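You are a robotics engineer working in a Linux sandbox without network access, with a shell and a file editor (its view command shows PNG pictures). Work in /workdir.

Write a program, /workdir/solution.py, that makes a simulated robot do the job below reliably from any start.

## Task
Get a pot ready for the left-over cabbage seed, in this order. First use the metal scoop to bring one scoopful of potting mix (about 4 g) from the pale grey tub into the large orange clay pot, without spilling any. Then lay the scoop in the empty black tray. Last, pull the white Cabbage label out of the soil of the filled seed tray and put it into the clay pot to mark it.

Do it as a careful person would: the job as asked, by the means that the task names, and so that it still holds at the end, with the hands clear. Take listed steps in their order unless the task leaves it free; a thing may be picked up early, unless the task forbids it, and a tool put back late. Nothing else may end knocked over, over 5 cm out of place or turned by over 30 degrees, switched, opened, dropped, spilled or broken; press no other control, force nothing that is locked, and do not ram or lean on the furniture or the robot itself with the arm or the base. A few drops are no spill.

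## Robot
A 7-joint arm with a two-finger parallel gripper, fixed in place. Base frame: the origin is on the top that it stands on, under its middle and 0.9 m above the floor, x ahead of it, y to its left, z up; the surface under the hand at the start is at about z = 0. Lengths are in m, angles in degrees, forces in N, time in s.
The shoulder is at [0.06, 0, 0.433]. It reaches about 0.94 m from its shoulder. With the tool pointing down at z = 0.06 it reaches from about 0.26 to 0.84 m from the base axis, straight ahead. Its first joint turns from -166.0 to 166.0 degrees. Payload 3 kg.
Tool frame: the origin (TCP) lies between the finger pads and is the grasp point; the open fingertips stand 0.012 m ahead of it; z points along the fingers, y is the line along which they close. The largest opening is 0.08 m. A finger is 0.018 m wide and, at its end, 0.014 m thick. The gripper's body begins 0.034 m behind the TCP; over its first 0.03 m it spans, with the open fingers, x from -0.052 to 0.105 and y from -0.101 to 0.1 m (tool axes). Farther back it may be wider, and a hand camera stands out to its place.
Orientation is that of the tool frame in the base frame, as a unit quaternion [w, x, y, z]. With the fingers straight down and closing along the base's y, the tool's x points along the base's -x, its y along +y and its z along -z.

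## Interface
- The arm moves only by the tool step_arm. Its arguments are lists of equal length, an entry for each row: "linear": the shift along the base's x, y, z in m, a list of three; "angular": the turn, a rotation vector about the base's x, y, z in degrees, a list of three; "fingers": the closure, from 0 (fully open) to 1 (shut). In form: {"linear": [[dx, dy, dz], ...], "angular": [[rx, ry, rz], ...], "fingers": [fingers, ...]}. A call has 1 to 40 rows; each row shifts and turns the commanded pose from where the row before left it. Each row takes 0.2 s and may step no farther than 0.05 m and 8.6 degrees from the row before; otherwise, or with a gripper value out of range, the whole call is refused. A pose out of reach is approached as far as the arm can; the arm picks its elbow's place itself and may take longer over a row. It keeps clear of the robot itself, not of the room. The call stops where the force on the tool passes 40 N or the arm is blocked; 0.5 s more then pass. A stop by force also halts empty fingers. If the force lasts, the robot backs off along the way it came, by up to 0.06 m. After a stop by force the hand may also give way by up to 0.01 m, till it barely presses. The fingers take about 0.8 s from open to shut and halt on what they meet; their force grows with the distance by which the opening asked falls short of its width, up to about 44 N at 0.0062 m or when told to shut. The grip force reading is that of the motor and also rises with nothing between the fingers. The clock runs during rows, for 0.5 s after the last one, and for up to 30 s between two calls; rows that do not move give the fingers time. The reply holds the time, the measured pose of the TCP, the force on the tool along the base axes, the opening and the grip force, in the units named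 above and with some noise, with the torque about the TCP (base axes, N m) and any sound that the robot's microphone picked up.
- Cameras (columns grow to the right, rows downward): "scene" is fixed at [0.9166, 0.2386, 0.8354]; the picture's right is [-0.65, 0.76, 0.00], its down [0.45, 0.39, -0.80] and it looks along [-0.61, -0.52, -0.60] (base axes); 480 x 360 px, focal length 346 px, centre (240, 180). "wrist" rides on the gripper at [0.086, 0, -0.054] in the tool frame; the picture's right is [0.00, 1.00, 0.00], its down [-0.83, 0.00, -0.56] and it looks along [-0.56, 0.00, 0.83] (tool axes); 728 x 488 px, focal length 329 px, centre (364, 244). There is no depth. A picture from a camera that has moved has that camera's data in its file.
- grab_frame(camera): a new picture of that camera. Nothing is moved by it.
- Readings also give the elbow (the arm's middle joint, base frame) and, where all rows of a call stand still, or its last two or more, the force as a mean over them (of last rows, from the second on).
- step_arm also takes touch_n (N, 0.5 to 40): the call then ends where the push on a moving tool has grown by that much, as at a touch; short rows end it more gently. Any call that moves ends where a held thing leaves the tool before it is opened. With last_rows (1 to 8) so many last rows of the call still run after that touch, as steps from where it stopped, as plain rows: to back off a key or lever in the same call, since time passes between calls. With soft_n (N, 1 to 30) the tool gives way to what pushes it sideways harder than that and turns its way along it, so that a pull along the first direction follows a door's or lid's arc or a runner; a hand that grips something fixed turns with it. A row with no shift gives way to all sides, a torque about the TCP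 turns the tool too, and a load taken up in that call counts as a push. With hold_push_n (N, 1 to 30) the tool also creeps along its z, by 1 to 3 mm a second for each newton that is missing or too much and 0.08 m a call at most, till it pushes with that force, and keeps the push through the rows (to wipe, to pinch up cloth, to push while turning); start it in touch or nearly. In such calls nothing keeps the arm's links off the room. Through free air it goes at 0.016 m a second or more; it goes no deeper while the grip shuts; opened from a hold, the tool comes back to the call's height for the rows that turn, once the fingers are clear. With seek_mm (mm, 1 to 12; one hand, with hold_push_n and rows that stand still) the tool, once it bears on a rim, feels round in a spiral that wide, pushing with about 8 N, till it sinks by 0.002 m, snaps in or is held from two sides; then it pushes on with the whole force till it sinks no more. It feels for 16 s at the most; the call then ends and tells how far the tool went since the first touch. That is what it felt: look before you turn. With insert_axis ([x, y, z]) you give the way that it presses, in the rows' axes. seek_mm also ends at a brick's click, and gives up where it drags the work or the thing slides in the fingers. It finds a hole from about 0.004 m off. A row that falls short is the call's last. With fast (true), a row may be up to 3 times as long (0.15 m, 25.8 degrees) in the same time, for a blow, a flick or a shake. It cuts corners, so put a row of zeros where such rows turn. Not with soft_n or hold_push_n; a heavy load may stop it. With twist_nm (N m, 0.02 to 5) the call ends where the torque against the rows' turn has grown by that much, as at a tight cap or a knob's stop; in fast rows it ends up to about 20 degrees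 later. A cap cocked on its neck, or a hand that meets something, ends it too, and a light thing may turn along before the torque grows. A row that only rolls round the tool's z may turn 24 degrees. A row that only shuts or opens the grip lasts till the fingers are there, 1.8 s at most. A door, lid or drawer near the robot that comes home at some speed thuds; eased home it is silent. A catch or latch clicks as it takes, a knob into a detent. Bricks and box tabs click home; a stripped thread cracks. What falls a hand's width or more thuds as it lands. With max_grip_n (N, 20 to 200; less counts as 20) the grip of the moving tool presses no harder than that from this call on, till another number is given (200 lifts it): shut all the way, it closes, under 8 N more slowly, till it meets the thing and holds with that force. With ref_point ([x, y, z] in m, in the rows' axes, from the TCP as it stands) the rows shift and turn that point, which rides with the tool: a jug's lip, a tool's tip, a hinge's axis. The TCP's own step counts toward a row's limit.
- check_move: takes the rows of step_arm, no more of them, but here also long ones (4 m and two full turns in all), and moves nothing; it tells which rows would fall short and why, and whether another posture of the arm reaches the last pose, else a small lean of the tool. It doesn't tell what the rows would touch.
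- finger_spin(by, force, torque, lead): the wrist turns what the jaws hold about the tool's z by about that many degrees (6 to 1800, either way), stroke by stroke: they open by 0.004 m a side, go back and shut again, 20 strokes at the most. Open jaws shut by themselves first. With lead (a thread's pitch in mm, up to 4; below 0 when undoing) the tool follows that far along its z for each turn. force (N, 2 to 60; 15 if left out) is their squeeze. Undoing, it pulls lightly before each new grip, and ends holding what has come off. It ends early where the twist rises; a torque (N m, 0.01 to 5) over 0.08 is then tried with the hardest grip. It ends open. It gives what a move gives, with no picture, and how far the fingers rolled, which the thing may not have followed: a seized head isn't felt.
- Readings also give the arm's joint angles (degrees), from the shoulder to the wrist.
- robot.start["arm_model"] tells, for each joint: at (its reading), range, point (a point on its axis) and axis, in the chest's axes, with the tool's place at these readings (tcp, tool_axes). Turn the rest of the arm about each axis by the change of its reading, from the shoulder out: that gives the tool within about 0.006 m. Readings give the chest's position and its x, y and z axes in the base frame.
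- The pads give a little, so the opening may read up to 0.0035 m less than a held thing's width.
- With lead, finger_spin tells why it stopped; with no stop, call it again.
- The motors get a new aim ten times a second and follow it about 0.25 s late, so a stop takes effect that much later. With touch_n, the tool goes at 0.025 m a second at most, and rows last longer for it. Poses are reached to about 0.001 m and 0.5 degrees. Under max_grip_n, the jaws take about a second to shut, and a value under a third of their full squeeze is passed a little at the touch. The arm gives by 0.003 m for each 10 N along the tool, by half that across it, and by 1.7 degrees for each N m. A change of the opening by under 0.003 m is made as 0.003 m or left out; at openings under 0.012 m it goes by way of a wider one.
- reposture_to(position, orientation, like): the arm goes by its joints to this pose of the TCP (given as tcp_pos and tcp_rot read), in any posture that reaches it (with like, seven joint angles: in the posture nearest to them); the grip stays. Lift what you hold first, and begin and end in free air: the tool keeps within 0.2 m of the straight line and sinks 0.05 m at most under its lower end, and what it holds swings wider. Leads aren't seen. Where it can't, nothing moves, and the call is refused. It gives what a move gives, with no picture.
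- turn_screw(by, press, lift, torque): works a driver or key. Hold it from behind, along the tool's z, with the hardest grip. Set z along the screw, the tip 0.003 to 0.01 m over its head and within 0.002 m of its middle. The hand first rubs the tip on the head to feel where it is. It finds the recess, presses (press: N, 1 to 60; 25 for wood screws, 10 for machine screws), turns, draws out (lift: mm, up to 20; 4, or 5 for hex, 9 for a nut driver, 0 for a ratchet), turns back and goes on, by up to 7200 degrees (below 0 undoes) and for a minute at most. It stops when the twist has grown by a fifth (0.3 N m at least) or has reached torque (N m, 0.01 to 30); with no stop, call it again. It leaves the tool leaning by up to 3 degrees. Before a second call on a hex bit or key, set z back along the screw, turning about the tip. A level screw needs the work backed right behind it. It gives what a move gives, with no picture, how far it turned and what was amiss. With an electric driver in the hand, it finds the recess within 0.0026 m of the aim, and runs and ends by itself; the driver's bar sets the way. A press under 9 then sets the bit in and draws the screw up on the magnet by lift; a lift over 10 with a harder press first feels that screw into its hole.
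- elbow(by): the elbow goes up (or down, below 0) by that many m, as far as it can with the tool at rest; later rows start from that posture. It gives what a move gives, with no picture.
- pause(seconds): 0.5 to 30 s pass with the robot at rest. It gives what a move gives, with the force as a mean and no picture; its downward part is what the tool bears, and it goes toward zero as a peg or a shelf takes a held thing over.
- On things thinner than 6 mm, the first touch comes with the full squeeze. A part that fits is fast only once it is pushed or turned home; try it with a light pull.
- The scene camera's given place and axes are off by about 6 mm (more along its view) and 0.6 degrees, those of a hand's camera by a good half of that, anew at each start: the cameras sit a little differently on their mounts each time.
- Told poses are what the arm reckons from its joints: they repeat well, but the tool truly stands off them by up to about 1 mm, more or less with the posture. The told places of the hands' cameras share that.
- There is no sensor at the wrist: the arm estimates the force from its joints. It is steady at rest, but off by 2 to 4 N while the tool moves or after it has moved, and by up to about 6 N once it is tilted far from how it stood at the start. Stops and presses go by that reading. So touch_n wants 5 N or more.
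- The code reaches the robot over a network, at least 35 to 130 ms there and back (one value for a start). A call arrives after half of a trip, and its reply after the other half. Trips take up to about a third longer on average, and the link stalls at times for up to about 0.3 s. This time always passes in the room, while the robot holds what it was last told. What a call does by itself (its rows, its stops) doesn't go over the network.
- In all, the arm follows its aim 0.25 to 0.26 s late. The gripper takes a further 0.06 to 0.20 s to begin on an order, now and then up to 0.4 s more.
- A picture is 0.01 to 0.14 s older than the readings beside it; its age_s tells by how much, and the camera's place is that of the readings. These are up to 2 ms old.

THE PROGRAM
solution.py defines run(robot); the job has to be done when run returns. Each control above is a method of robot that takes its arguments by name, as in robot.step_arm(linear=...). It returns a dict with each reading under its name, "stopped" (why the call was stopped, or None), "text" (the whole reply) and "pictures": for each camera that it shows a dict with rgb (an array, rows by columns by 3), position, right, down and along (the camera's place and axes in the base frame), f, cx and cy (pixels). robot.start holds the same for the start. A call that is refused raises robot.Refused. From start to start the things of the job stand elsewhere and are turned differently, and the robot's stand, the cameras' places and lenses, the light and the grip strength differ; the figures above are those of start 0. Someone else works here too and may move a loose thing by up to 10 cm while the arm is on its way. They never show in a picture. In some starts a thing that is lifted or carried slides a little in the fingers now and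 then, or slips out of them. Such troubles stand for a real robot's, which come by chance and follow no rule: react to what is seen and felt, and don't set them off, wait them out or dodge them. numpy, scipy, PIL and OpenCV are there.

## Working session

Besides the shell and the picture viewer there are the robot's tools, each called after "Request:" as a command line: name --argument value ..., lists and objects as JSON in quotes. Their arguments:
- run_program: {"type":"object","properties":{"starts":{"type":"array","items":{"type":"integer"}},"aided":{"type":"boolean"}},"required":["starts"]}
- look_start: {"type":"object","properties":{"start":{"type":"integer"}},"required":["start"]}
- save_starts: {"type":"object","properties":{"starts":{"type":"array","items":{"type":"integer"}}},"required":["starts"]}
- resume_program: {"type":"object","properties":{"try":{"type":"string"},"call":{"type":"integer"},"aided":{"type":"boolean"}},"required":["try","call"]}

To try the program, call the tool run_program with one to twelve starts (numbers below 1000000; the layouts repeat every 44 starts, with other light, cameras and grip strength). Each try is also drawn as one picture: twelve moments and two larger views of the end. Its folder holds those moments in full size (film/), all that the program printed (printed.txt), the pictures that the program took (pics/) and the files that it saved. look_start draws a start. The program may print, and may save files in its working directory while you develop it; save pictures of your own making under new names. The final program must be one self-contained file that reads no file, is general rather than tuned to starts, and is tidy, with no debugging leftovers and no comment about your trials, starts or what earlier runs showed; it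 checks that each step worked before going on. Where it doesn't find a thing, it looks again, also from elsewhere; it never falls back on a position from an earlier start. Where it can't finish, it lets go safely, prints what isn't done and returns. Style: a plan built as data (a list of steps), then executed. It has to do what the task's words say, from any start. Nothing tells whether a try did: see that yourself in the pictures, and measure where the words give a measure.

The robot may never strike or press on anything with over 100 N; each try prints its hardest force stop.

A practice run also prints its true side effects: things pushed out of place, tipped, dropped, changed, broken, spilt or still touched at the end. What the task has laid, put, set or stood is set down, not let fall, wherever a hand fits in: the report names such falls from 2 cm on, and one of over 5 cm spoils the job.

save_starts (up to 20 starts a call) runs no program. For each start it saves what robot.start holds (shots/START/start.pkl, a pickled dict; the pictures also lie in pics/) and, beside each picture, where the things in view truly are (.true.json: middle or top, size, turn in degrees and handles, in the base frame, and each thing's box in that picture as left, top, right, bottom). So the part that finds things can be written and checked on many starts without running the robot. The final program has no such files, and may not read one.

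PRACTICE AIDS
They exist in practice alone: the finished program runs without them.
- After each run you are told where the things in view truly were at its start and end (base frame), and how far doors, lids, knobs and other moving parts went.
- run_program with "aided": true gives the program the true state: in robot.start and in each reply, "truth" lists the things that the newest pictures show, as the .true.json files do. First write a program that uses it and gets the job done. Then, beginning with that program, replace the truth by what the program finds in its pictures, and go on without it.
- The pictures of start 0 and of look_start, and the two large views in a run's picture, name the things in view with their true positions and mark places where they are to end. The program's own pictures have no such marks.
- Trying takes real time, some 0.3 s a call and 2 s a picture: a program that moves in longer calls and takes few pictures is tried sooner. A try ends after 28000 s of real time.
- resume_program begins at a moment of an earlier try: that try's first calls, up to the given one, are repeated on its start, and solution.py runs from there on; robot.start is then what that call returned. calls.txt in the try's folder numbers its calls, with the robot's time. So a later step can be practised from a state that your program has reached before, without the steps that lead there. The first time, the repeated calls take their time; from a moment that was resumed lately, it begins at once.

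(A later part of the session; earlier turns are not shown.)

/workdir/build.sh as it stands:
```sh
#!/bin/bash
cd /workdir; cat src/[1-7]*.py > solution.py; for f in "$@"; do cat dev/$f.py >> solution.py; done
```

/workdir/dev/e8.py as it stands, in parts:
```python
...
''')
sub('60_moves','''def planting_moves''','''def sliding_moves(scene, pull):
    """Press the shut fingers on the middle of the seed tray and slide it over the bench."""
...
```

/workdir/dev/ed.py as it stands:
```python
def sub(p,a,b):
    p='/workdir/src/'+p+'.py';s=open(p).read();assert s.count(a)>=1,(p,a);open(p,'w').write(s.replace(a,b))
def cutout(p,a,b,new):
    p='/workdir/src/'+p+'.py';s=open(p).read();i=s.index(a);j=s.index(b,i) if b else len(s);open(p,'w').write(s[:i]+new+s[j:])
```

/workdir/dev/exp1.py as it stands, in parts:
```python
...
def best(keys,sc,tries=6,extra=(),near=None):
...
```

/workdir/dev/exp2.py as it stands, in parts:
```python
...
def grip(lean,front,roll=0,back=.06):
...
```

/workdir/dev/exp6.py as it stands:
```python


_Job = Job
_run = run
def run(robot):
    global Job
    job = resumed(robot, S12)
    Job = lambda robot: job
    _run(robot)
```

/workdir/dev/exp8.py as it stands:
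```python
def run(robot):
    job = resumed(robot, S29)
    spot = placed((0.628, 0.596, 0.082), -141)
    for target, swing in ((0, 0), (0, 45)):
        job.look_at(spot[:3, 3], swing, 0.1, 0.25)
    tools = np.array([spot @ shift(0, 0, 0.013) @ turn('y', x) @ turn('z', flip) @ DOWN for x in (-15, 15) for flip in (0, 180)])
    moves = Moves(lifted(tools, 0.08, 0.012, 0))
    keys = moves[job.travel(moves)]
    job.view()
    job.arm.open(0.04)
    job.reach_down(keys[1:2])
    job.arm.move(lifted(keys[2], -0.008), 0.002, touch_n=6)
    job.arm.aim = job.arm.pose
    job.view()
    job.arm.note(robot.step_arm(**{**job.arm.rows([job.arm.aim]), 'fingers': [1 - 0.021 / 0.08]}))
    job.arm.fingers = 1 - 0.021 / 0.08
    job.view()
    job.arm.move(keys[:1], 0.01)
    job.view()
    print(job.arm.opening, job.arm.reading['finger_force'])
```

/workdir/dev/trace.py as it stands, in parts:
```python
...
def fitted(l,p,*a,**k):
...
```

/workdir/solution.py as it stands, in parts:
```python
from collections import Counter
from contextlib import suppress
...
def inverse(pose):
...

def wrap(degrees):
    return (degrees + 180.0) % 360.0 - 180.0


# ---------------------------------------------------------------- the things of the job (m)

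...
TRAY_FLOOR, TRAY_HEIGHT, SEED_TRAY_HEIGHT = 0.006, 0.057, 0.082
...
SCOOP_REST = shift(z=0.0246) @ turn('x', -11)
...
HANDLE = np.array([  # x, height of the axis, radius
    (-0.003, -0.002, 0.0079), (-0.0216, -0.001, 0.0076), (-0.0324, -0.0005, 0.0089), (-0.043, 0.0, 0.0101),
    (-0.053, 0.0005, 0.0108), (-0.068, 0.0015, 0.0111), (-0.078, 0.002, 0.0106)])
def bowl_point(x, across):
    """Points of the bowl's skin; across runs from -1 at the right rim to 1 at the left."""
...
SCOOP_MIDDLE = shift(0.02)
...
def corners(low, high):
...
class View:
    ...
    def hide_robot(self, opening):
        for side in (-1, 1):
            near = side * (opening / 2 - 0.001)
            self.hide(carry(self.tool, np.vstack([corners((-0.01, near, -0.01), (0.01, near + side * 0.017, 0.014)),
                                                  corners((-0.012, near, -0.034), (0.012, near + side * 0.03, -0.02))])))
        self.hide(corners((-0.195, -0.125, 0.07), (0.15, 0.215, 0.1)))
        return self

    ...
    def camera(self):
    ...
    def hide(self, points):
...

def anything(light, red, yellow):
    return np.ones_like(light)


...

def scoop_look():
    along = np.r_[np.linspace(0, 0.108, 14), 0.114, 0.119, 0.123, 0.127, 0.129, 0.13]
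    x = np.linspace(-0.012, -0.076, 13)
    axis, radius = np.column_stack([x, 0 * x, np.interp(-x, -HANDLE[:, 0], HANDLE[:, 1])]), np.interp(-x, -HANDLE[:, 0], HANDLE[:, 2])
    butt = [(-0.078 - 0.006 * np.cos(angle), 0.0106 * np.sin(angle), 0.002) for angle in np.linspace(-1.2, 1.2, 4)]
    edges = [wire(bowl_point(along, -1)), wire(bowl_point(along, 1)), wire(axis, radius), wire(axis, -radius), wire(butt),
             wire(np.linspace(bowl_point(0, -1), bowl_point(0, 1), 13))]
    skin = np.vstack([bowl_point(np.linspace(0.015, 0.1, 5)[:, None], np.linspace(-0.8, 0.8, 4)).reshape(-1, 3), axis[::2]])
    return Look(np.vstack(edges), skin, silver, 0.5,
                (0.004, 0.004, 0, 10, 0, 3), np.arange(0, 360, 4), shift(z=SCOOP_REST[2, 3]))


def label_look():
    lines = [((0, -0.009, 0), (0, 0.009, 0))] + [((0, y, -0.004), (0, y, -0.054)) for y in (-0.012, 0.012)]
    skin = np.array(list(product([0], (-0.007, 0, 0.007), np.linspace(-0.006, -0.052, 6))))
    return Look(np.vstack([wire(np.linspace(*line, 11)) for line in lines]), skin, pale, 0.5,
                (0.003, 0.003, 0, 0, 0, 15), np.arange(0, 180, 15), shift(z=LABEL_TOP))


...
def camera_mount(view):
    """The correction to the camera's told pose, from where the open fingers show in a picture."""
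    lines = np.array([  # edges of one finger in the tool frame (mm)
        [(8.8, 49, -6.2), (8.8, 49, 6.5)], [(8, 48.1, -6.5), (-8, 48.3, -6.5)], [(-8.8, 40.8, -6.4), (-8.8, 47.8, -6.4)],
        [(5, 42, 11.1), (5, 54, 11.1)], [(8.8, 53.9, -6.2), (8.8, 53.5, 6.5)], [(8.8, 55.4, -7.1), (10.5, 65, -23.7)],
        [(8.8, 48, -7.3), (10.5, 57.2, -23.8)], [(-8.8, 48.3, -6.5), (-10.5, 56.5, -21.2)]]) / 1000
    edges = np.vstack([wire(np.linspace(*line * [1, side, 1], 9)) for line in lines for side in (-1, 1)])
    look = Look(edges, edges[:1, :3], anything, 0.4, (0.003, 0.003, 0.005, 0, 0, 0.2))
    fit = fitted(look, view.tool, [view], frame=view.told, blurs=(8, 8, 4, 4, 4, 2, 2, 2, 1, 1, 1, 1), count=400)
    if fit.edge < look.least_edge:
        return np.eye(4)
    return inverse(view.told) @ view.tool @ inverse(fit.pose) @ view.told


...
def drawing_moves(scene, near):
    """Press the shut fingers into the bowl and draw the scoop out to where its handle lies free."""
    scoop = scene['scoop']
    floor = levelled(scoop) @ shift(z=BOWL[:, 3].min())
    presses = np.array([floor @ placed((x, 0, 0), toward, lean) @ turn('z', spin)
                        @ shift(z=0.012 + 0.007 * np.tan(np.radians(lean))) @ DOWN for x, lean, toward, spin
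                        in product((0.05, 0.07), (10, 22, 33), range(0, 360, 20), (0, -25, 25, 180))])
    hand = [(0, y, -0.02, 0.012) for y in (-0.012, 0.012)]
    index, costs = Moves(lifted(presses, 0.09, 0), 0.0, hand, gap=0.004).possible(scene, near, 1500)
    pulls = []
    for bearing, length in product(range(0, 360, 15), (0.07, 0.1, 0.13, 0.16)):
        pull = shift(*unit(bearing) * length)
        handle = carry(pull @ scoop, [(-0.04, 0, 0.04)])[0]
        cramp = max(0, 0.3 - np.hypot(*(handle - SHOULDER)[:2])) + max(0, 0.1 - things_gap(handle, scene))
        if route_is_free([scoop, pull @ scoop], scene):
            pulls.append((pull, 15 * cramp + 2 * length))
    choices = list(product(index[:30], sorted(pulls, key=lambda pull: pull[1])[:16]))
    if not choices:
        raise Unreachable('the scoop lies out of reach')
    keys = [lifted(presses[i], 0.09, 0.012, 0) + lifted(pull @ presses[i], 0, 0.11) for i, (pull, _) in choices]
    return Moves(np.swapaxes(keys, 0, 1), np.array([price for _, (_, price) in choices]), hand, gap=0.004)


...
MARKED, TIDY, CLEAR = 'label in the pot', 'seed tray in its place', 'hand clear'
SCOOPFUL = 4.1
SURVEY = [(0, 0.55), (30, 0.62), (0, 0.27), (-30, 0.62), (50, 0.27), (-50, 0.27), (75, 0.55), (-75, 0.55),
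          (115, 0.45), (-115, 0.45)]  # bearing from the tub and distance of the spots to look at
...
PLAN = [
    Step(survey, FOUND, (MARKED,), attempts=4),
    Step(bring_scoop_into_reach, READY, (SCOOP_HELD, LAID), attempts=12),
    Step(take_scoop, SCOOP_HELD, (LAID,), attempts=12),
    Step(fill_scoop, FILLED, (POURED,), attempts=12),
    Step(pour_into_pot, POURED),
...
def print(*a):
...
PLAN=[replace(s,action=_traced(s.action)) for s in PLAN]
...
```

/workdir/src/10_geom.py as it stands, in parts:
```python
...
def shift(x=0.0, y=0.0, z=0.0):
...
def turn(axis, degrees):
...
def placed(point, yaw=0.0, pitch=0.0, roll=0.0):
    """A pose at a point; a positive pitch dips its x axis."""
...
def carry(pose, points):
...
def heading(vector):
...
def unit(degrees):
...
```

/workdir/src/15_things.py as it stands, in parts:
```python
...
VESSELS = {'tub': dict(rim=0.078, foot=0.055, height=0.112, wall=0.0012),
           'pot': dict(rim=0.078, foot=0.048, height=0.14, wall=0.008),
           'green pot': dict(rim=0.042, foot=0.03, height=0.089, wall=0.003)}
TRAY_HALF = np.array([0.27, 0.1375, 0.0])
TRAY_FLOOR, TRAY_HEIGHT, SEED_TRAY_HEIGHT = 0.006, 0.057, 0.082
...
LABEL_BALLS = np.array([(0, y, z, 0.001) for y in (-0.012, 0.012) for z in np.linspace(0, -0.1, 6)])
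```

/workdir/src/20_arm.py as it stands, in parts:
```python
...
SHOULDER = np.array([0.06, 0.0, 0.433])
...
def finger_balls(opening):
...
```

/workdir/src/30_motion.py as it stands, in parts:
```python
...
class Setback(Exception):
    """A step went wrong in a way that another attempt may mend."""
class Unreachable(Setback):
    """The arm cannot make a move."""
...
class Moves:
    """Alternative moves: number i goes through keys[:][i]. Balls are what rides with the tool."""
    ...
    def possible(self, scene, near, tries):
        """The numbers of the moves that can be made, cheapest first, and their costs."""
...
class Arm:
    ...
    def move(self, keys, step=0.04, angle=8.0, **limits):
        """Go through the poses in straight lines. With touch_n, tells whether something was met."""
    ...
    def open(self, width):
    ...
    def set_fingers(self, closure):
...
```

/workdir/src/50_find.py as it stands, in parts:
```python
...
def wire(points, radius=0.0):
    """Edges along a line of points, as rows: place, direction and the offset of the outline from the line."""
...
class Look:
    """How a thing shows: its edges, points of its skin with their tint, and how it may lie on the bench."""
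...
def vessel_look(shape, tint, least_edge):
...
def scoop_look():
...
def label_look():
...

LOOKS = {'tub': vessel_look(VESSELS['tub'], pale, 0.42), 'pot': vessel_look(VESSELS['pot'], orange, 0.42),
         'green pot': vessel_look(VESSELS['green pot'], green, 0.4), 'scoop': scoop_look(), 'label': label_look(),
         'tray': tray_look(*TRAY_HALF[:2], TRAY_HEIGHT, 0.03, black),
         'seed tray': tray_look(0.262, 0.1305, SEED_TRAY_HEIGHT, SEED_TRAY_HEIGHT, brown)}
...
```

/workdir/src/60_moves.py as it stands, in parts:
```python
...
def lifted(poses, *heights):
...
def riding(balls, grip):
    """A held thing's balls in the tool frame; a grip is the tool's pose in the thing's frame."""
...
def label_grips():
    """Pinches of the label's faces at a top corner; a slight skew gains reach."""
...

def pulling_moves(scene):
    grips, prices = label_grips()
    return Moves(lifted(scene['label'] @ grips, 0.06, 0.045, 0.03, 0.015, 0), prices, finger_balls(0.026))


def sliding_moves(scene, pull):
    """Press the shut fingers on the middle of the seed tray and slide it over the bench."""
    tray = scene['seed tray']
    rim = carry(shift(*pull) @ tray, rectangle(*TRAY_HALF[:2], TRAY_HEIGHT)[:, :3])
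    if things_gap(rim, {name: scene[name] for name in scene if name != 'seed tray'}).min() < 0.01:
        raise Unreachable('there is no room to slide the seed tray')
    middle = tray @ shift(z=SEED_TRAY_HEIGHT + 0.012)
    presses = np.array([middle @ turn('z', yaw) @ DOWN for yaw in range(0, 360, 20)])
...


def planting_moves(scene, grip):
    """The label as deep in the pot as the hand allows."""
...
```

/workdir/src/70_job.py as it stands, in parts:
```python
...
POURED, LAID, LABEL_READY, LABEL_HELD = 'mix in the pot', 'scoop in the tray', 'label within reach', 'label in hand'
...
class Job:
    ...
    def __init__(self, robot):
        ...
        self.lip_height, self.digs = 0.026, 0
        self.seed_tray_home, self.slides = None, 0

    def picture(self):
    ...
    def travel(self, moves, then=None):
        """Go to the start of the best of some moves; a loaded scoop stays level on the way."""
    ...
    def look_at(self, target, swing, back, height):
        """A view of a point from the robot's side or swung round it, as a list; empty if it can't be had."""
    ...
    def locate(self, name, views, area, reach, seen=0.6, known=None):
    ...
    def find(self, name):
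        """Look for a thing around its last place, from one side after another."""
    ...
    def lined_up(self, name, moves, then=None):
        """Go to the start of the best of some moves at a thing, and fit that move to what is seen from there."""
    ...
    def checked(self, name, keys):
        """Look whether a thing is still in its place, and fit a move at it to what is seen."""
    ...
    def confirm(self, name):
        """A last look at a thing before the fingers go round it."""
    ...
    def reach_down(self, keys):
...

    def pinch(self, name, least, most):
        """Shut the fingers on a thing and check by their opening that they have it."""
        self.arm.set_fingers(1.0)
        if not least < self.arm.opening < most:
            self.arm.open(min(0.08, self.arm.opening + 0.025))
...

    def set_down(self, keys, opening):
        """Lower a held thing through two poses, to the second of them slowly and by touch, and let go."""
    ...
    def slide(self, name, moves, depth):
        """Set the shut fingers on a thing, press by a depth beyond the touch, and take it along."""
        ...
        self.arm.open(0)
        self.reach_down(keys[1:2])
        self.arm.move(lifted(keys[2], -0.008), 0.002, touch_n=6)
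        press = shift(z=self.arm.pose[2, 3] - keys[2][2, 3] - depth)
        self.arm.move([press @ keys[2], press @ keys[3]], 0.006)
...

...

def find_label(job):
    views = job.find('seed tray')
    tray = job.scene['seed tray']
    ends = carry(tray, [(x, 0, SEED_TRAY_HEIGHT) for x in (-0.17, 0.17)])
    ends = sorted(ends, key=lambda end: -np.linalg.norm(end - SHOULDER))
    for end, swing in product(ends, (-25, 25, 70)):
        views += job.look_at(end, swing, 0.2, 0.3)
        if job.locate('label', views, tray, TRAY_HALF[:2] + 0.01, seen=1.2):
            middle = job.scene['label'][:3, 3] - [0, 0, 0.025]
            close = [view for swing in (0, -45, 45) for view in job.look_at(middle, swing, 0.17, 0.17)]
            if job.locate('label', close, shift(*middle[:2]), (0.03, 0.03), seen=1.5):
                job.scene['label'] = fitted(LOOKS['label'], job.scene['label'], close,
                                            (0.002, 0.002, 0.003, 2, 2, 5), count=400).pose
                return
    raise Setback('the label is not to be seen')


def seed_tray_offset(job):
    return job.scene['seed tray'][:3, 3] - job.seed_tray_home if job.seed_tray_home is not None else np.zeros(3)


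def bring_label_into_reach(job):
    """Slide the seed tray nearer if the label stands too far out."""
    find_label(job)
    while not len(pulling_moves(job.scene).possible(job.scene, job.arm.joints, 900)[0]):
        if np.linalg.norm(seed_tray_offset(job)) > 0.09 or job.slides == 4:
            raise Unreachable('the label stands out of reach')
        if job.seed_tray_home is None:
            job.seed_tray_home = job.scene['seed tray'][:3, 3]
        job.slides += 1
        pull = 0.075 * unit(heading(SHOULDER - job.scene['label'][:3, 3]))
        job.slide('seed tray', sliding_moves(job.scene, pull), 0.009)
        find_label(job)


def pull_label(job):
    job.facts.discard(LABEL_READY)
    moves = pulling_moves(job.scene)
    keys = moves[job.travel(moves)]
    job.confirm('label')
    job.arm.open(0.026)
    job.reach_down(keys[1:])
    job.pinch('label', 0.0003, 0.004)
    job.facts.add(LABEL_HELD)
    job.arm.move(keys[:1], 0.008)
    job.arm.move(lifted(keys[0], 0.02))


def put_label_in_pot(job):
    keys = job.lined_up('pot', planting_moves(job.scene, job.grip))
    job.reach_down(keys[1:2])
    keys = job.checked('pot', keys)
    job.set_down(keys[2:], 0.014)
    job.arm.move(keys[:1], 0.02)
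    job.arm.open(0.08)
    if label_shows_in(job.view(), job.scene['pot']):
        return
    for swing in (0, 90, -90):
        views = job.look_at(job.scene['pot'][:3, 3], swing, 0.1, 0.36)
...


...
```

```bash
cd /workdir/dev; cat > /tmp/e.py <<'E'
import sys; sys.path.insert(0,'/workdir/dev')
from ed import *
sub('50_find','''LOOKS = {'tub': vessel_look(VESSELS['tub'], pale, 0.42), 'pot': vessel_look(VESSELS['pot'], orange, 0.42),
         'green pot': vessel_look(VESSELS['green pot'], green, 0.4), 'scoop': scoop_look(), 'label': label_look(),
''','''def fallen_label_look():
    outline = [(0, 0.009, 0), (0, -0.009, 0), (0, -0.012, -0.004), (0, -0.012, -0.087), (0, 0, -0.102),
               (0, 0.012, -0.087), (0, 0.012, -0.004)]
    lines = [np.linspace(start, end, 2 + int(abs(start[2] - end[2]) / 0.008) + int(abs(start[1] - end[1]) / 0.005))
             for start, end in zip(outline, outline[1:])]
    skin = np.array(list(product([0], (-0.007, 0, 0.007), np.linspace(-0.006, -0.085, 8))))
    return Look(np.vstack([wire(line) for line in lines]), skin, pale, 0.5, (0.003, 0.003, 0, 0, 0, 4),
                np.arange(0, 360, 6), shift(z=SEED_TRAY_HEIGHT + 0.002) @ turn('y', -90))


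LOOKS = {'tub': vessel_look(VESSELS['tub'], pale, 0.42), 'pot': vessel_look(VESSELS['pot'], orange, 0.42),
         'green pot': vessel_look(VESSELS['green pot'], green, 0.4), 'scoop': scoop_look(),
         'label': label_look(), 'fallen label': fallen_label_look(),
''')
cutout('60_moves','def pulling_moves','def sliding_moves','''def pulling_moves(scene, name):
    """Take the label by its faces if it stands, and by its edges if it has fallen."""
    if name == 'label':
        grips, prices = label_grips()
        return Moves(lifted(scene[name] @ grips, 0.06, 0.045, 0.03, 0.015, 0), prices, finger_balls(0.026))
    grips = [shift(0.012, 0, -0.025) @ turn('y', -90 - lean) @ turn('z', flip)
             for lean, flip in product(range(-30, 31, 10), (0, 180))]
    return Moves(lifted(scene[name] @ np.array(grips), 0.06, 0.012, 0), np.repeat(np.linspace(0.6, 0, 7), 2))


''')
cutout('60_moves','def planting_moves',None,'''def planting_moves(scene, grip, opening):
    """The label as deep in the pot as the hand allows; it may be tipped far about the fingers' closing line."""
    across = turn('z', 90 * round(abs(grip[1, 1]))) @ shift(z=0.05) @ grip
    turns = [placed((0, 0, 0), yaw, pitch, roll) @ across
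             for yaw, pitch, roll in product(range(0, 360, 20), (0, -20, 20), range(-75, 76, 15))]
    choices = list(product(np.arange(0.066, 0.125, 0.007), [tool for tool in turns if tool[2, 2] < -0.7]))
    tools = np.array([scene['pot'] @ shift(z=height) @ tool for height, tool in choices])
    return Moves(lifted(tools, 0.17, 0.08, 0.02, 0), np.array([height * 40 for height, _ in choices]),
                 finger_balls(opening) + riding(LABEL_BALLS, grip), gap=0.005)
''')
sub('70_job','''        self.seed_tray_home, self.slides = None, 0
''','''        self.label, self.seed_tray_home, self.slides = 'label', None, 0
''')
sub('70_job','''    def pinch(self, name, least, most):
        """Shut the fingers on a thing and check by their opening that they have it."""
        self.arm.set_fingers(1.0)
''','''    def touch_down(self, keys):
        """Go to a pose, and on to a second and a little beyond, until the fingertips touch."""
        self.reach_down(keys[:1])
        self.arm.move(lifted(keys[1], -0.008), 0.002, touch_n=6)

    def pinch(self, name, least, most, closure=1.0):
        """Shut the fingers on a thing and check by their opening that they have it."""
        self.arm.set_fingers(closure)
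''')
sub('70_job','''        self.reach_down(keys[1:2])
        self.arm.move(lifted(keys[2], -0.008), 0.002, touch_n=6)
''','''        self.touch_down(keys[1:3])
''')
cutout('70_job','def find_label','def seed_tray_offset','''def find_label(job):
    """Find the label, which stands in the soil or, after a slip, may lie on it."""
    views = job.find('seed tray')
    tray = job.scene['seed tray']
    ends = carry(tray, [(x, 0, SEED_TRAY_HEIGHT) for x in (-0.17, 0.17)])
    ends = sorted(ends, key=lambda end: -np.linalg.norm(end - SHOULDER))
    for end, swing in product(ends, (-25, 25, 70)):
        views += job.look_at(end, swing, 0.2, 0.3)
        if job.locate('label', views, tray, TRAY_HALF[:2] + 0.01, seen=1.2):
            middle = job.scene['label'][:3, 3] - [0, 0, 0.025]
            close = [view for swing in (0, -45, 45) for view in job.look_at(middle, swing, 0.17, 0.17)]
            if job.locate('label', close, shift(*middle[:2]), (0.03, 0.03), seen=1.5):
                job.scene['label'] = fitted(LOOKS['label'], job.scene['label'], close,
                                            (0.002, 0.002, 0.003, 2, 2, 5), count=400).pose
                return 'label'
        if job.locate('fallen label', views, tray, TRAY_HALF[:2] + 0.03, seen=1.5):
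            return 'fallen label'
    raise Setback('the label is not to be seen')


''')
cutout('70_job','def bring_label_into_reach','    job.reach_down(keys[1:2])\n    keys = job.checked(\'pot\'','''def bring_label_into_reach(job):
    """Slide the seed tray nearer if the label is too far out."""
    while True:
        job.label = find_label(job)
        if len(pulling_moves(job.scene, job.label).possible(job.scene, job.arm.joints, 900)[0]):
            return
        if np.linalg.norm(seed_tray_offset(job)) > 0.09 or job.slides == 4:
            raise Unreachable('the label is out of reach')
        if job.seed_tray_home is None:
            job.seed_tray_home = job.scene['seed tray'][:3, 3]
        job.slides += 1
        pull = 0.075 * unit(heading(SHOULDER - job.scene[job.label][:3, 3]))
        job.slide('seed tray', sliding_moves(job.scene, pull), 0.009)


def pull_label(job):
    job.facts.discard(LABEL_READY)
    moves = pulling_moves(job.scene, job.label)
    keys = moves[job.travel(moves)]
    job.confirm(job.label)
    if job.label == 'label':
        job.arm.open(0.026)
        job.reach_down(keys[1:])
        job.pinch(job.label, 0.0003, 0.004)
    else:
        job.arm.open(0.04)
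        job.touch_down(keys[1:])
        job.pinch(job.label, 0.0222, 0.026, closure=0.74)
    job.facts.add(LABEL_HELD)
    job.arm.move(keys[:1], 0.008)
    job.arm.move(lifted(keys[0], 0.02))


def put_label_in_pot(job):
    opening = job.arm.opening + 0.013
    keys = job.lined_up('pot', planting_moves(job.scene, job.grip, opening))
''')
sub('70_job','job.set_down(keys[2:], 0.014)','job.set_down(keys[2:], opening)')
E
python3 /tmp/e.py; cd ..; sed 's/S12/S29/' dev/exp6.py > dev/exp9.py; ./build.sh trace resume exp9; python3 -c "import solution"
```

```text
(no output)
```

Request:
resume_program --try "028_start29" --call 394

```text
start 29: the program ran to its end; ended at 567 s after 39 calls; force stops 0; side effects: none; picture: runs/031_start29/film.png
truly, at the start (base frame, m): potting scoop middle [0.264, 0.276, 0.021], turned 162.0 degrees; potting mix tub middle [0.601, 0.198, 0.056], turned 70.0 degrees; clay plant pot middle [0.907, 0.223, 0.07], turned 70.0 degrees; spare flat middle [0.6, -0.06, 0.029], turned 0.0 degrees; cabbage label middle [0.662, 0.635, 0.09], turned 9.0 degrees
truly, at the end (base frame, m): potting scoop middle [0.519, -0.058, 0.025], turned 0.0 degrees; potting mix tub middle [0.601, 0.198, 0.056], turned 70.0 degrees; clay plant pot middle [0.907, 0.223, 0.07], turned 70.0 degrees; spare flat middle [0.6, -0.06, 0.029], turned 0.0 degrees; cabbage label middle [0.912, 0.223, 0.031], turned -47.0 degrees; green plant pot middle [0.95, 0.05, 0.044], turned 0.0 degrees; watering wand middle [1.139, 0.213, 0.058], turned 0.0 degrees; wand valve middle [1.106, 0.497, 0.054], turned to -0.0 degrees (shut 0.0, open 90.0)
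truly, parts that move: wand valve turns from 0 (shut) to 90 (open) degrees: -0 at the start, -0 to -0 on the way, -0 at the end
Done.
```

```bash
cd /workdir; cut -c1-170 runs/031_start29/log.txt | tail -42
```

```text
PIC 1
## bring_label_into_reach  t 522.8 lip 0.0260
   t 525.3 [0.4192, 0.5221, 0.4746] [56.1, 26.2, -0.8, 73.2, 0.4, 96.4, -0.1] F [3.0, -0.3, 0.9] w 0.0796  
   t 526.4 [0.4189, 0.5224, 0.4746] [56.0, 26.3, -0.8, 73.2, 0.5, 96.5, -0.2] F [4.5, -0.6, 0.4] w 0.0796  
PIC 2
 found seed tray [0.4442 0.5523 0.0000 y7.8 p-0.0 r0.0] e0.94 t0.94 s1.00
   t 529.1 [0.5125, 0.5367, 0.3396] [56.5, 28.6, -7.0, 94.0, 0.0, 51.1, 29.6] F [1.7, -1.3, -0.1] w 0.0796  
   t 530.2 [0.5126, 0.5367, 0.3396] [56.5, 28.6, -7.0, 94.0, 0.0, 51.1, 29.5] F [1.9, -1.5, -0.1] w 0.0796  
PIC 3
 found label [0.6158 0.5794 0.1420 y128.9 p-0.0 r0.0] e0.37 t0.91 s2.00
 found fallen label [0.5903 0.5634 0.0840 y39.4 p-90.0 r0.0] e1.09 t0.99 s2.00
## pull_label  t 530.2 lip 0.0260
   t 532.9 [0.6096, 0.5795, 0.1563] [48.5, 58.3, -2.4, 75.7, -2.0, 26.2, 10.0] F [2.3, 0.6, -1.0] w 0.0796  
   t 534.0 [0.6095, 0.5794, 0.1561] [48.5, 58.3, -2.4, 75.8, -2.0, 26.1, 10.1] F [2.2, 0.7, -0.8] w 0.0796  
PIC 4
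 fitted fallen label [0.5898 0.5634 0.0840 y-50.6 p-88.1 r90.0] e0.99 t0.98 s1.00 moved 0.5
   t 535.3 [0.6095, 0.5795, 0.1561] [48.5, 58.3, -2.4, 75.8, -2.0, 26.1, 10.1] F [2.2, 0.7, -0.8] w 0.0396  
   t 537.8 [0.6097, 0.5795, 0.1082] [48.4, 64.7, -2.3, 71.7, -2.1, 23.8, 10.3] F [-0.6, 1.6, 0.2] w 0.0396  
   t 540.0 [0.6098, 0.5799, 0.0966] [48.3, 66.4, -2.3, 70.3, -2.1, 23.5, 10.4] F [1.7, -0.7, 1.2] w 0.0396 stopped in row 8: the force on the tool changed by as much as w
   t 541.1 [0.6098, 0.5799, 0.0966] [48.3, 66.4, -2.3, 70.3, -2.1, 23.5, 10.4] F [2.0, -0.7, 1.5] w 0.0231  
   t 543.3 [0.6098, 0.5783, 0.1554] [48.0, 58.3, -1.8, 75.9, -2.4, 26.0, 9.5] F [1.4, 0.9, 0.2] w 0.0231  
   t 544.2 [0.6093, 0.5788, 0.175] [48.1, 56.0, -1.8, 77.1, -2.4, 27.2, 9.5] F [-0.8, -0.1, 1.2] w 0.0231  
## put_label_in_pot  t 544.2 lip 0.0260
   t 549.5 [0.9129, 0.2079, 0.3092] [5.0, 59.9, 16.2, 55.3, -27.3, 36.5, -117.7] F [0.1, 1.9, -0.1] w 0.0231  
   t 550.6 [0.9128, 0.208, 0.309] [4.8, 60.0, 16.5, 55.2, -27.2, 36.5, -118.4] F [0.4, 0.8, -1.8] w 0.0231  
PIC 5
 fitted pot [0.9062 0.2226 0.0000 y0.0 p-0.0 r0.0] e0.94 t0.87 s0.83 moved 4.1
   t 555.0 [0.9086, 0.2093, 0.2185] [6.0, 67.7, 14.1, 54.2, -28.9, 29.6, -116.1] F [0.1, 1.6, 2.4] w 0.0231  
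   t 556.0 [0.9087, 0.2093, 0.219] [6.0, 67.7, 14.1, 54.2, -28.8, 29.7, -116.2] F [0.8, 1.0, 2.0] w 0.0231  
PIC 6
 fitted pot [0.9065 0.2226 0.0000 y0.0 p-0.0 r0.0] e0.98 t0.97 s0.71 moved 0.3
   t 559.1 [0.9088, 0.2093, 0.1593] [7.2, 76.2, 13.2, 47.2, -28.9, 27.8, -116.4] F [1.4, -1.1, 1.1] w 0.0231  
   t 561.6 [0.9086, 0.209, 0.1398] [7.7, 79.9, 13.1, 43.2, -28.6, 28.0, -117.1] F [0.8, 2.0, -1.3] w 0.0231  
   t 562.6 [0.9088, 0.2092, 0.1387] [7.8, 80.1, 13.1, 43.0, -28.5, 28.0, -117.2] F [1.4, 0.4, -0.3] w 0.0361  
   t 565.0 [0.9085, 0.2097, 0.309] [4.7, 58.7, 16.3, 57.7, -27.6, 35.4, -117.5] F [0.3, 2.1, -1.5] w 0.0361  
   t 566.3 [0.9087, 0.2096, 0.3086] [4.7, 58.7, 16.3, 57.7, -27.6, 35.3, -117.5] F [1.2, 0.9, 1.3] w 0.0794  
   t 567.4 [0.9087, 0.2096, 0.3087] [4.7, 58.7, 16.3, 57.7, -27.6, 35.3, -117.5] F [1.1, 0.9, 1.2] w 0.0794  
PIC 7
 label shows True
## restore_seed_tray  t 567.4 lip 0.0260
## move_clear  t 567.4 lip 0.0260
!! Done.
```

View /workdir/runs/031_start29/film.png

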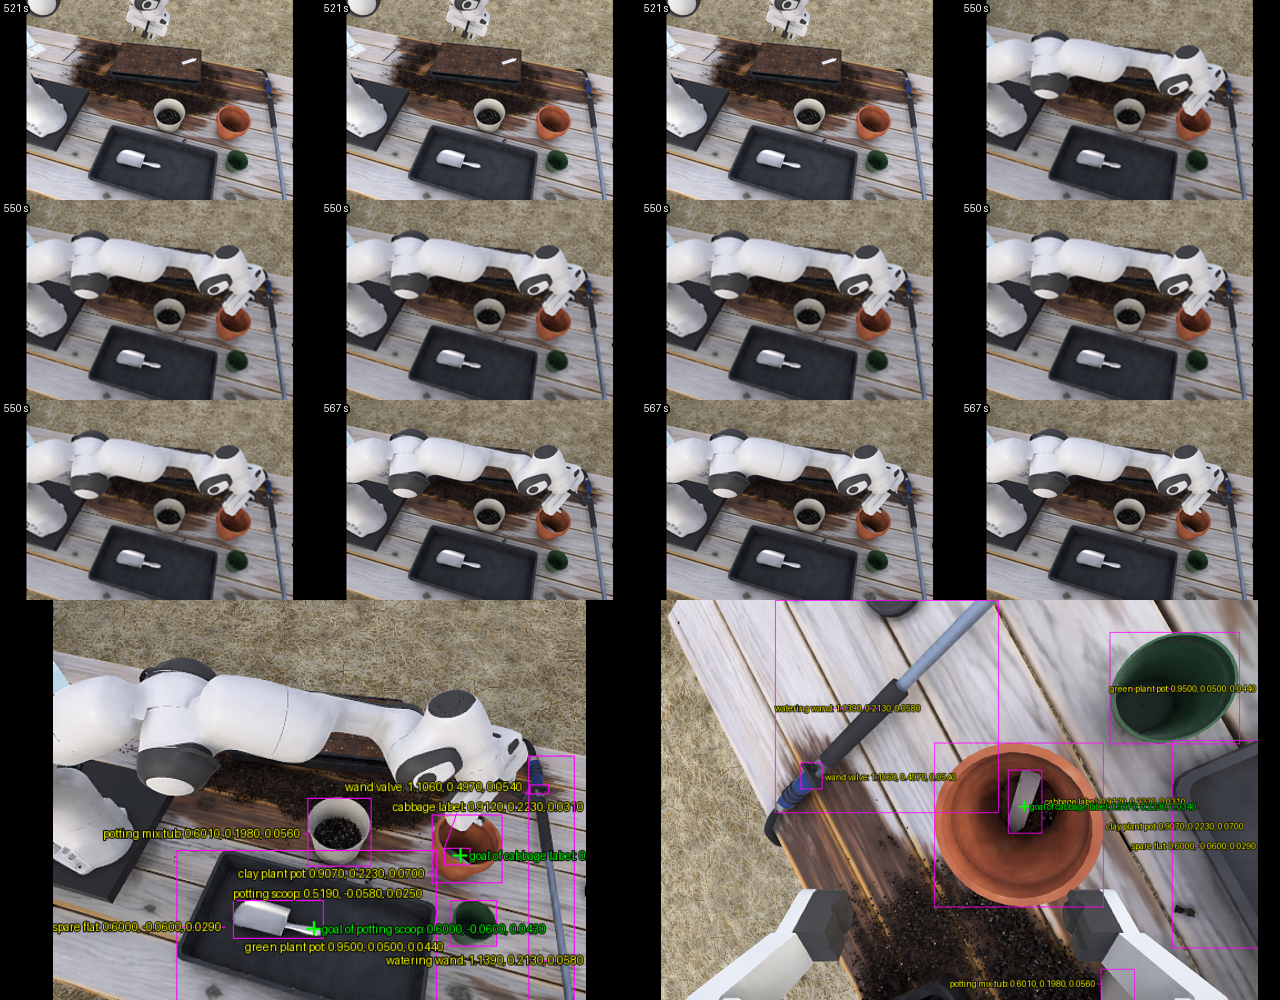

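```bash
cd /workdir; ./build.sh; awk 'length>120{print FILENAME":"FNR": "length": "$0}' src/*.py; python3 -m pyflakes solution.py 2>&1 | head; python3 - <<'E'
import ast,re
s=open('solution.py').read();t=ast.parse(s)
names=set()
for n in ast.walk(t):
    if isinstance(n,(ast.FunctionDef,ast.ClassDef)):names.add(n.name)
    if isinstance(n,ast.Name) and isinstance(n.ctx,ast.Store):names.add(n.id)
    if isinstance(n,ast.arg):names.add(n.arg)
    if isinstance(n,ast.alias):names.add(n.asname or n.name)
    if isinstance(n,ast.Attribute) and isinstance(n.ctx,ast.Store):names.add(n.attr)
for n in sorted(names):
    if len(re.findall(r'\b'+n+r'\b',s))<2:print('unused',n)
for f in ast.walk(t):
    if isinstance(f,ast.FunctionDef):
        st={n.id for n in ast.walk(f) if isinstance(n,ast.Name) and isinstance(n.ctx,ast.Store)}|{a.arg for a in f.args.args}
        ld={n.id for n in ast.walk(f) if isinstance(n,ast.Name) and isinstance(n.ctx,ast.Load)}
        u=st-ld-{'_','self'}
        if u:print(f.name,u)
E
cat build.sh; wc solution.py
```

```text
src/40_views.py:45: 121:                                                   corners((-0.012, near, -0.034), (0.012, near + side * 0.03, -0.02))])))
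src/50_find.py:84: 134:     axis, radius = np.column_stack([x, 0 * x, np.interp(-x, -HANDLE[:, 0], HANDLE[:, 1])]), np.interp(-x, -HANDLE[:, 0], HANDLE[:, 2])
src/50_find.py:86: 122:     edges = [wire(bowl_point(along, -1)), wire(bowl_point(along, 1)), wire(axis, radius), wire(axis, -radius), wire(butt),
src/50_find.py:88: 124:     skin = np.vstack([bowl_point(np.linspace(0.015, 0.1, 5)[:, None], np.linspace(-0.8, 0.8, 4)).reshape(-1, 3), axis[::2]])
src/50_find.py:193: 123:             window = tuple(slice(int(first), int(first) + size) for first, size in zip((spot.imag, spot.real), best.shape))
src/50_find.py:217: 121:         [(8.8, 49, -6.2), (8.8, 49, 6.5)], [(8, 48.1, -6.5), (-8, 48.3, -6.5)], [(-8.8, 40.8, -6.4), (-8.8, 47.8, -6.4)],
src/50_find.py:234: 122:         fit = fitted(look, frame @ turn('y', swing) @ inverse(frame) @ pose, [view], (0.003, 0.0007, 0.0015, 4, 2.5, 0.7),
src/60_moves.py:187: 121:     poses = np.array([scene['tray'] @ placed((x, y, TRAY_FLOOR + SCOOP_REST[2, 3]), yaw, 0, roll) @ inverse(SCOOP_MIDDLE)
python3.13: No module named pyflakes
unused __getitem__
unused __post_init__
unused run
unused wrap
anything {'red', 'yellow'}
orange {'light'}
green {'yellow', 'light'}
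drawing_moves {'costs'}
#!/bin/bash
cd /workdir; cat src/[1-7]*.py > solution.py; for f in "$@"; do cat dev/$f.py >> solution.py; done
 1544  8339 70571 solution.py
```

```bash
cd /workdir/dev; cat > /tmp/e.py <<'E'
import sys; sys.path.insert(0,'/workdir/dev')
from ed import *
sub('10_geom','from collections import Counter','''"""Get a pot ready: a scoopful of mix into the clay pot, the scoop into the black tray, the label into the pot.

Things are found by fitting their outlines and colours to pictures of the hand's camera. Every move is chosen
from many alternatives by rehearsing them with a model of the arm. PLAN, at the end, lists the steps.
"""
from collections import Counter''')
sub('10_geom','''

def wrap(degrees):
    return (degrees + 180.0) % 360.0 - 180.0
''','')
sub('40_views','''            self.hide(carry(self.tool, np.vstack([corners((-0.01, near, -0.01), (0.01, near + side * 0.017, 0.014)),
                                                  corners((-0.012, near, -0.034), (0.012, near + side * 0.03, -0.02))])))
''','''            tip = corners((-0.01, near, -0.01), (0.01, near + side * 0.017, 0.014))
            root = corners((-0.012, near, -0.034), (0.012, near + side * 0.03, -0.02))
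            self.hide(carry(self.tool, np.vstack([tip, root])))
''')
cutout('50_find','def scoop_look','def label_look','''def scoop_look():
    along = np.r_[np.linspace(0, 0.108, 14), 0.114, 0.119, 0.123, 0.127, 0.129, 0.13]
    x = np.linspace(-0.012, -0.076, 13)
    height, radius = (np.interp(-x, -HANDLE[:, 0], HANDLE[:, i]) for i in (1, 2))
    axis = np.column_stack([x, 0 * x, height])
    butt = [(-0.078 - 0.006 * np.cos(angle), 0.0106 * np.sin(angle), 0.002) for angle in np.linspace(-1.2, 1.2, 4)]
    edges = [wire(bowl_point(along, -1)), wire(bowl_point(along, 1)), wire(axis, radius), wire(axis, -radius),
             wire(butt), wire(np.linspace(bowl_point(0, -1), bowl_point(0, 1), 13))]
    bowl = bowl_point(np.linspace(0.015, 0.1, 5)[:, None], np.linspace(-0.8, 0.8, 4)).reshape(-1, 3)
    return Look(np.vstack(edges), np.vstack([bowl, axis[::2]]), silver, 0.5,
                (0.004, 0.004, 0, 10, 0, 3), np.arange(0, 360, 4), shift(z=SCOOP_REST[2, 3]))


''')
cutout('50_find','def fallen_label_look','LOOKS = ','''def fallen_label_look():
    lines = [np.linspace((0, -0.009, 0), (0, 0.009, 0), 5)]
    for y in (-0.012, 0.012):
        lines += [np.linspace((0, y, -0.004), (0, y, -0.087), 12), np.linspace((0, y, -0.087), (0, 0, -0.102), 5)]
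    skin = np.array(list(product([0], (-0.007, 0, 0.007), np.linspace(-0.006, -0.085, 8))))
    return Look(np.vstack([wire(line) for line in lines]), skin, pale, 0.5, (0.003, 0.003, 0, 0, 0, 4),
                np.arange(0, 360, 6), shift(z=SEED_TRAY_HEIGHT + 0.002) @ turn('y', -90))


''')
sub('50_find','''            window = tuple(slice(int(first), int(first) + size) for first, size in zip((spot.imag, spot.real), best.shape))
''','''            row, column = int(spot.imag), int(spot.real)
            window = np.s_[row:row + best.shape[0], column:column + best.shape[1]]
''')
cutout('50_find','        [(8.8, 49, -6.2), (8.8, 49, 6.5)]','    edges = np.vstack([wire(np.linspace(*line * [1, side','''        [(8.8, 49, -6.2), (8.8, 49, 6.5)], [(8, 48.1, -6.5), (-8, 48.3, -6.5)],
        [(-8.8, 40.8, -6.4), (-8.8, 47.8, -6.4)], [(5, 42, 11.1), (5, 54, 11.1)],
        [(8.8, 53.9, -6.2), (8.8, 53.5, 6.5)], [(8.8, 55.4, -7.1), (10.5, 65, -23.7)],
        [(8.8, 48, -7.3), (10.5, 57.2, -23.8)], [(-8.8, 48.3, -6.5), (-10.5, 56.5, -21.2)]]) / 1000
''')
sub('50_find','''        fit = fitted(look, frame @ turn('y', swing) @ inverse(frame) @ pose, [view], (0.003, 0.0007, 0.0015, 4, 2.5, 0.7),
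                     frame, blurs=(4, 4, 4, 2, 2, 2, 1, 1, 1), count=240)
''','''        swung = frame @ turn('y', swing) @ inverse(frame) @ pose
        fit = fitted(look, swung, [view], (0.003, 0.0007, 0.0015, 4, 2.5, 0.7), frame,
                     blurs=(4, 4, 4, 2, 2, 2, 1, 1, 1), count=240)
''')
sub('60_moves','''    poses = np.array([scene['tray'] @ placed((x, y, TRAY_FLOOR + SCOOP_REST[2, 3]), yaw, 0, roll) @ inverse(SCOOP_MIDDLE)
''','''    floor = scene['tray'] @ shift(z=TRAY_FLOOR + SCOOP_REST[2, 3])
    poses = np.array([floor @ placed((x, y, 0), yaw, 0, roll) @ inverse(SCOOP_MIDDLE)
''')
sub('60_moves','index, costs = Moves(lifted(presses, 0.09, 0), 0.0, hand, gap=0.004)','index, _ = Moves(lifted(presses, 0.09, 0), 0.0, hand, gap=0.004)')
sub('50_find','def anything(light','# A tint tells, from 0 to 1, how well Lab colours suit a thing.\ndef anything(light')
sub('70_job',', 0.009)',', SEED_TRAY_PRESS)')
sub('70_job','SCOOPFUL = 4.1\n','SCOOPFUL = 4.1  # g\nSEED_TRAY_PRESS = 0.009  # how far the arm is sprung against the seed tray to slide it\n')
E
python3 /tmp/e.py; cd ..; ./build.sh;  awk 'length>120{print FILENAME":"FNR": "length": "$0}' src/*.py; python3 -c "import solution"; grep -n 'SEED_TRAY_PRESS' solution.py; cat dev/mockall.py | head -30
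```

```text
1098:SEED_TRAY_PRESS = 0.009  # how far the arm is sprung against the seed tray to slide it
1421:        job.slide('seed tray', sliding_moves(job.scene, pull), SEED_TRAY_PRESS)
1462:        job.slide('seed tray', sliding_moves(job.scene, -seed_tray_offset(job)), SEED_TRAY_PRESS)
import sys,io,contextlib,runpy,traceback,os
os.environ['OMP_NUM_THREADS']=os.environ['OPENBLAS_NUM_THREADS']='1'
from multiprocessing import Pool
from mock import *
def one(s):
    g=runpy.run_path('/workdir/solution.py');o=io.StringIO();err=''
    with contextlib.redirect_stdout(o):
        try:g['run'](Mock(s,g))
        except Exception as e:err='FAIL %r line %s'%(e,[f.lineno for f in traceback.extract_tb(e.__traceback__)][1:])
    L=o.getvalue().splitlines()
    return '%d '%s+'; '.join(l[3:].split(' cpu')[0] if l[:2]=='##' else l for l in L if l[:2]=='##' or l[:3] in('REP','MOC'))+' '+[l for l in L if l[:2]=='##'][-1].split('cpu')[1].split('[')[0]+err if any(l[:2]=='##' for l in L) else '%d '%s+err
with Pool(2) as p:
    for r in p.imap(one,[int(a) for a in sys.argv[1:]] or range(32)):print(r,flush=True)
```

```bash
cd /workdir; ./build.sh trace
```

```text
(no output)
```

Request:
run_program --starts '[12,22,28,25,19,27]'

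```text
start 12: the program ran to its end; ended at 484 s after 323 calls; force stops 0; side effects: none; picture: runs/032_start12/film.png
truly, at the start (base frame, m): potting scoop middle [0.227, -0.141, 0.021], turned -66.0 degrees; potting mix tub middle [0.544, -0.232, 0.056], turned 34.0 degrees; clay plant pot middle [0.808, -0.449, 0.07], turned 146.0 degrees; spare flat middle [0.453, -0.537, 0.029], turned -45.0 degrees; cabbage label middle [0.988, -0.089, 0.09], turned -36.0 degrees
truly, at the end (base frame, m): potting scoop middle [0.538, -0.576, 0.025], turned 150.0 degrees; potting mix tub middle [0.543, -0.233, 0.056], turned 34.0 degrees; clay plant pot middle [0.808, -0.449, 0.07], turned 146.0 degrees; spare flat middle [0.453, -0.537, 0.029], turned -45.0 degrees; cabbage label middle [0.809, -0.453, 0.03], turned -99.0 degrees; cabbage cell insert middle [0.783, 0.004, 0.043], turned -40.0 degrees
truly, parts that move: wand valve turns from 0 (shut) to 90 (open) degrees: -0 at the start, -0 to -0 on the way, -0 at the end
(w 6.4 h 26) (w 2.3 h 28) (w 1.7 h 26) (w 4.0 h 24) Done.

start 22: the program ran to its end; ended at 323 s after 233 calls; force stops 0; side effects: none; picture: runs/032_start22/film.png
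truly, at the start (base frame, m): potting scoop middle [0.158, 0.269, 0.021], turned -25.0 degrees; potting mix tub middle [0.474, 0.258, 0.056], turned 0.0 degrees; clay plant pot middle [0.871, 0.305, 0.07], turned 26.0 degrees; spare flat middle [0.55, -0.06, 0.029], turned 0.0 degrees; cabbage label middle [0.612, 0.635, 0.09], turned 9.0 degrees
truly, at the end (base frame, m): potting scoop middle [0.503, -0.056, 0.025], turned 0.0 degrees; potting mix tub middle [0.474, 0.258, 0.056], turned 0.0 degrees; clay plant pot middle [0.871, 0.305, 0.07], turned 26.0 degrees; spare flat middle [0.55, -0.06, 0.029], turned 0.0 degrees; cabbage label middle [0.875, 0.306, 0.051], turned 17.0 degrees
truly, parts that move: wand valve turns from 0 (shut) to 90 (open) degrees: -0 at the start, -0 to -0 on the way, -0 at the end
(w 8.6 h 26) (w 2.6 h 29) (w 4.1 h 28) Done.

start 28: the program ran to its end; ended at 313 s after 229 calls; force stops 0; side effects: none; picture: runs/032_start28/film.png
truly, at the start (base frame, m): potting scoop middle [0.327, 0.178, 0.021], turned 98.0 degrees; potting mix tub middle [0.525, 0.178, 0.056], turned -57.0 degrees; clay plant pot middle [0.863, 0.243, 0.07], turned -65.0 degrees; spare flat middle [0.55, -0.11, 0.029], turned 0.0 degrees; cabbage label middle [0.612, 0.585, 0.09], turned 9.0 degrees; cabbage cell insert middle [0.385, 0.502, 0.043], turned 9.0 degrees; cabbage seed tray middle [0.385, 0.502, 0.029], turned 9.0 degrees
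truly, at the end (base frame, m): potting scoop middle [0.509, -0.116, 0.025], turned 0.0 degrees; potting mix tub middle [0.525, 0.178, 0.056], turned -57.0 degrees; clay plant pot middle [0.863, 0.243, 0.07], turned -65.0 degrees; spare flat middle [0.55, -0.11, 0.029], turned 0.0 degrees; cabbage label middle [0.863, 0.24, 0.034], turned -146.0 degrees; green plant pot middle [0.9, 0.0, 0.044], turned 0.0 degrees
truly, parts that move: wand valve turns from 0 (shut) to 90 (open) degrees: -0 at the start, -0 to -0 on the way, -0 at the end
(w 5.3 h 26) (w 3.7 h 27) Done.

start 25: the program ran to its end; ended at 375 s after 256 calls; force stops 0; side effects: none; picture: runs/032_start25/film.png
truly, at the start (base frame, m): potting scoop middle [0.464, -0.218, 0.021], turned -123.0 degrees; potting mix tub middle [0.615, -0.33, 0.056], turned 143.0 degrees; clay plant pot middle [0.786, -0.501, 0.07], turned -97.0 degrees; spare flat middle [0.382, -0.537, 0.029], turned -45.0 degrees; cabbage label middle [0.917, -0.089, 0.09], turned -36.0 degrees; cabbage cell insert middle [0.698, 0.012, 0.043], turned -36.0 degrees
truly, at the end (base frame, m): potting scoop middle [0.462, -0.575, 0.025], turned 150.0 degrees; potting mix tub middle [0.615, -0.33, 0.056], turned 143.0 degrees; clay plant pot middle [0.786, -0.501, 0.07], turned -97.0 degrees; spare flat middle [0.382, -0.537, 0.029], turned -45.0 degrees; cabbage label middle [0.79, -0.501, 0.029], turned -40.0 degrees; green plant pot middle [0.707, -0.707, 0.044], turned -45.0 degrees; watering wand middle [0.956, -0.726, 0.058], turned -45.0 degrees; wand valve middle [1.134, -0.502, 0.054], turned to -0.0 degrees (shut 0.0, open 90.0)
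truly, parts that move: wand valve turns from 0 (shut) to 90 (open) degrees: -0 at the start, -0 to -0 on the way, -0 at the end
(w 8.2 h 26) (w 5.6 h 29) (w 3.6 h 30) Done.

start 19: the program ran to its end; ended at 337 s after 229 calls; force stops 0; side effects: none; picture: runs/032_start19/film.png
truly, at the start (base frame, m): potting scoop middle [0.264, -0.03, 0.021], turned 98.0 degrees; potting mix tub middle [0.612, 0.21, 0.056], turned -98.0 degrees; clay plant pot middle [0.928, 0.204, 0.07], turned -45.0 degrees; spare flat middle [0.65, -0.11, 0.029], turned 0.0 degrees; cabbage label middle [0.712, 0.585, 0.09], turned 9.0 degrees
truly, at the end (base frame, m): potting scoop middle [0.696, -0.074, 0.025], turned -165.0 degrees; potting mix tub middle [0.612, 0.21, 0.056], turned -98.0 degrees; clay plant pot middle [0.928, 0.204, 0.07], turned -45.0 degrees; spare flat middle [0.65, -0.11, 0.029], turned 0.0 degrees; cabbage label middle [0.928, 0.201, 0.029], turned -81.0 degrees; green plant pot middle [1.0, 0.0, 0.044], turned 0.0 degrees; watering wand middle [1.189, 0.163, 0.058], turned 0.0 degrees; wand valve middle [1.156, 0.447, 0.054], turned to -0.0 degrees (shut 0.0, open 90.0)
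truly, parts that move: wand valve turns from 0 (shut) to 90 (open) degrees: -0 at the start, -0 to -0 on the way, -0 at the end
(w 2.8 h 26) (w 6.2 h 25) (w 4.4 h 27) Done.

start 27: the program ran to its end; ended at 216 s after 153 calls; force stops 0; side effects: none; picture: runs/032_start27/film.png
truly, at the start (base frame, m): potting scoop middle [0.308, 0.034, 0.021], turned -103.0 degrees; potting mix tub middle [0.37, -0.4, 0.056], turned -90.0 degrees; clay plant pot middle [0.381, -0.599, 0.07], turned 25.0 degrees; spare flat middle [0.09, -0.45, 0.029], turned -90.0 degrees; cabbage label middle [0.785, -0.512, 0.09], turned -81.0 degrees
truly, at the end (base frame, m): potting scoop middle [0.087, -0.404, 0.025], turned -104.0 degrees; potting mix tub middle [0.37, -0.4, 0.056], turned -90.0 degrees; clay plant pot middle [0.381, -0.599, 0.07], turned 25.0 degrees; spare flat middle [0.09, -0.45, 0.029], turned -90.0 degrees; cabbage label middle [0.379, -0.597, 0.038], turned 71.0 degrees
(w 4.3 h 26) Done.
```

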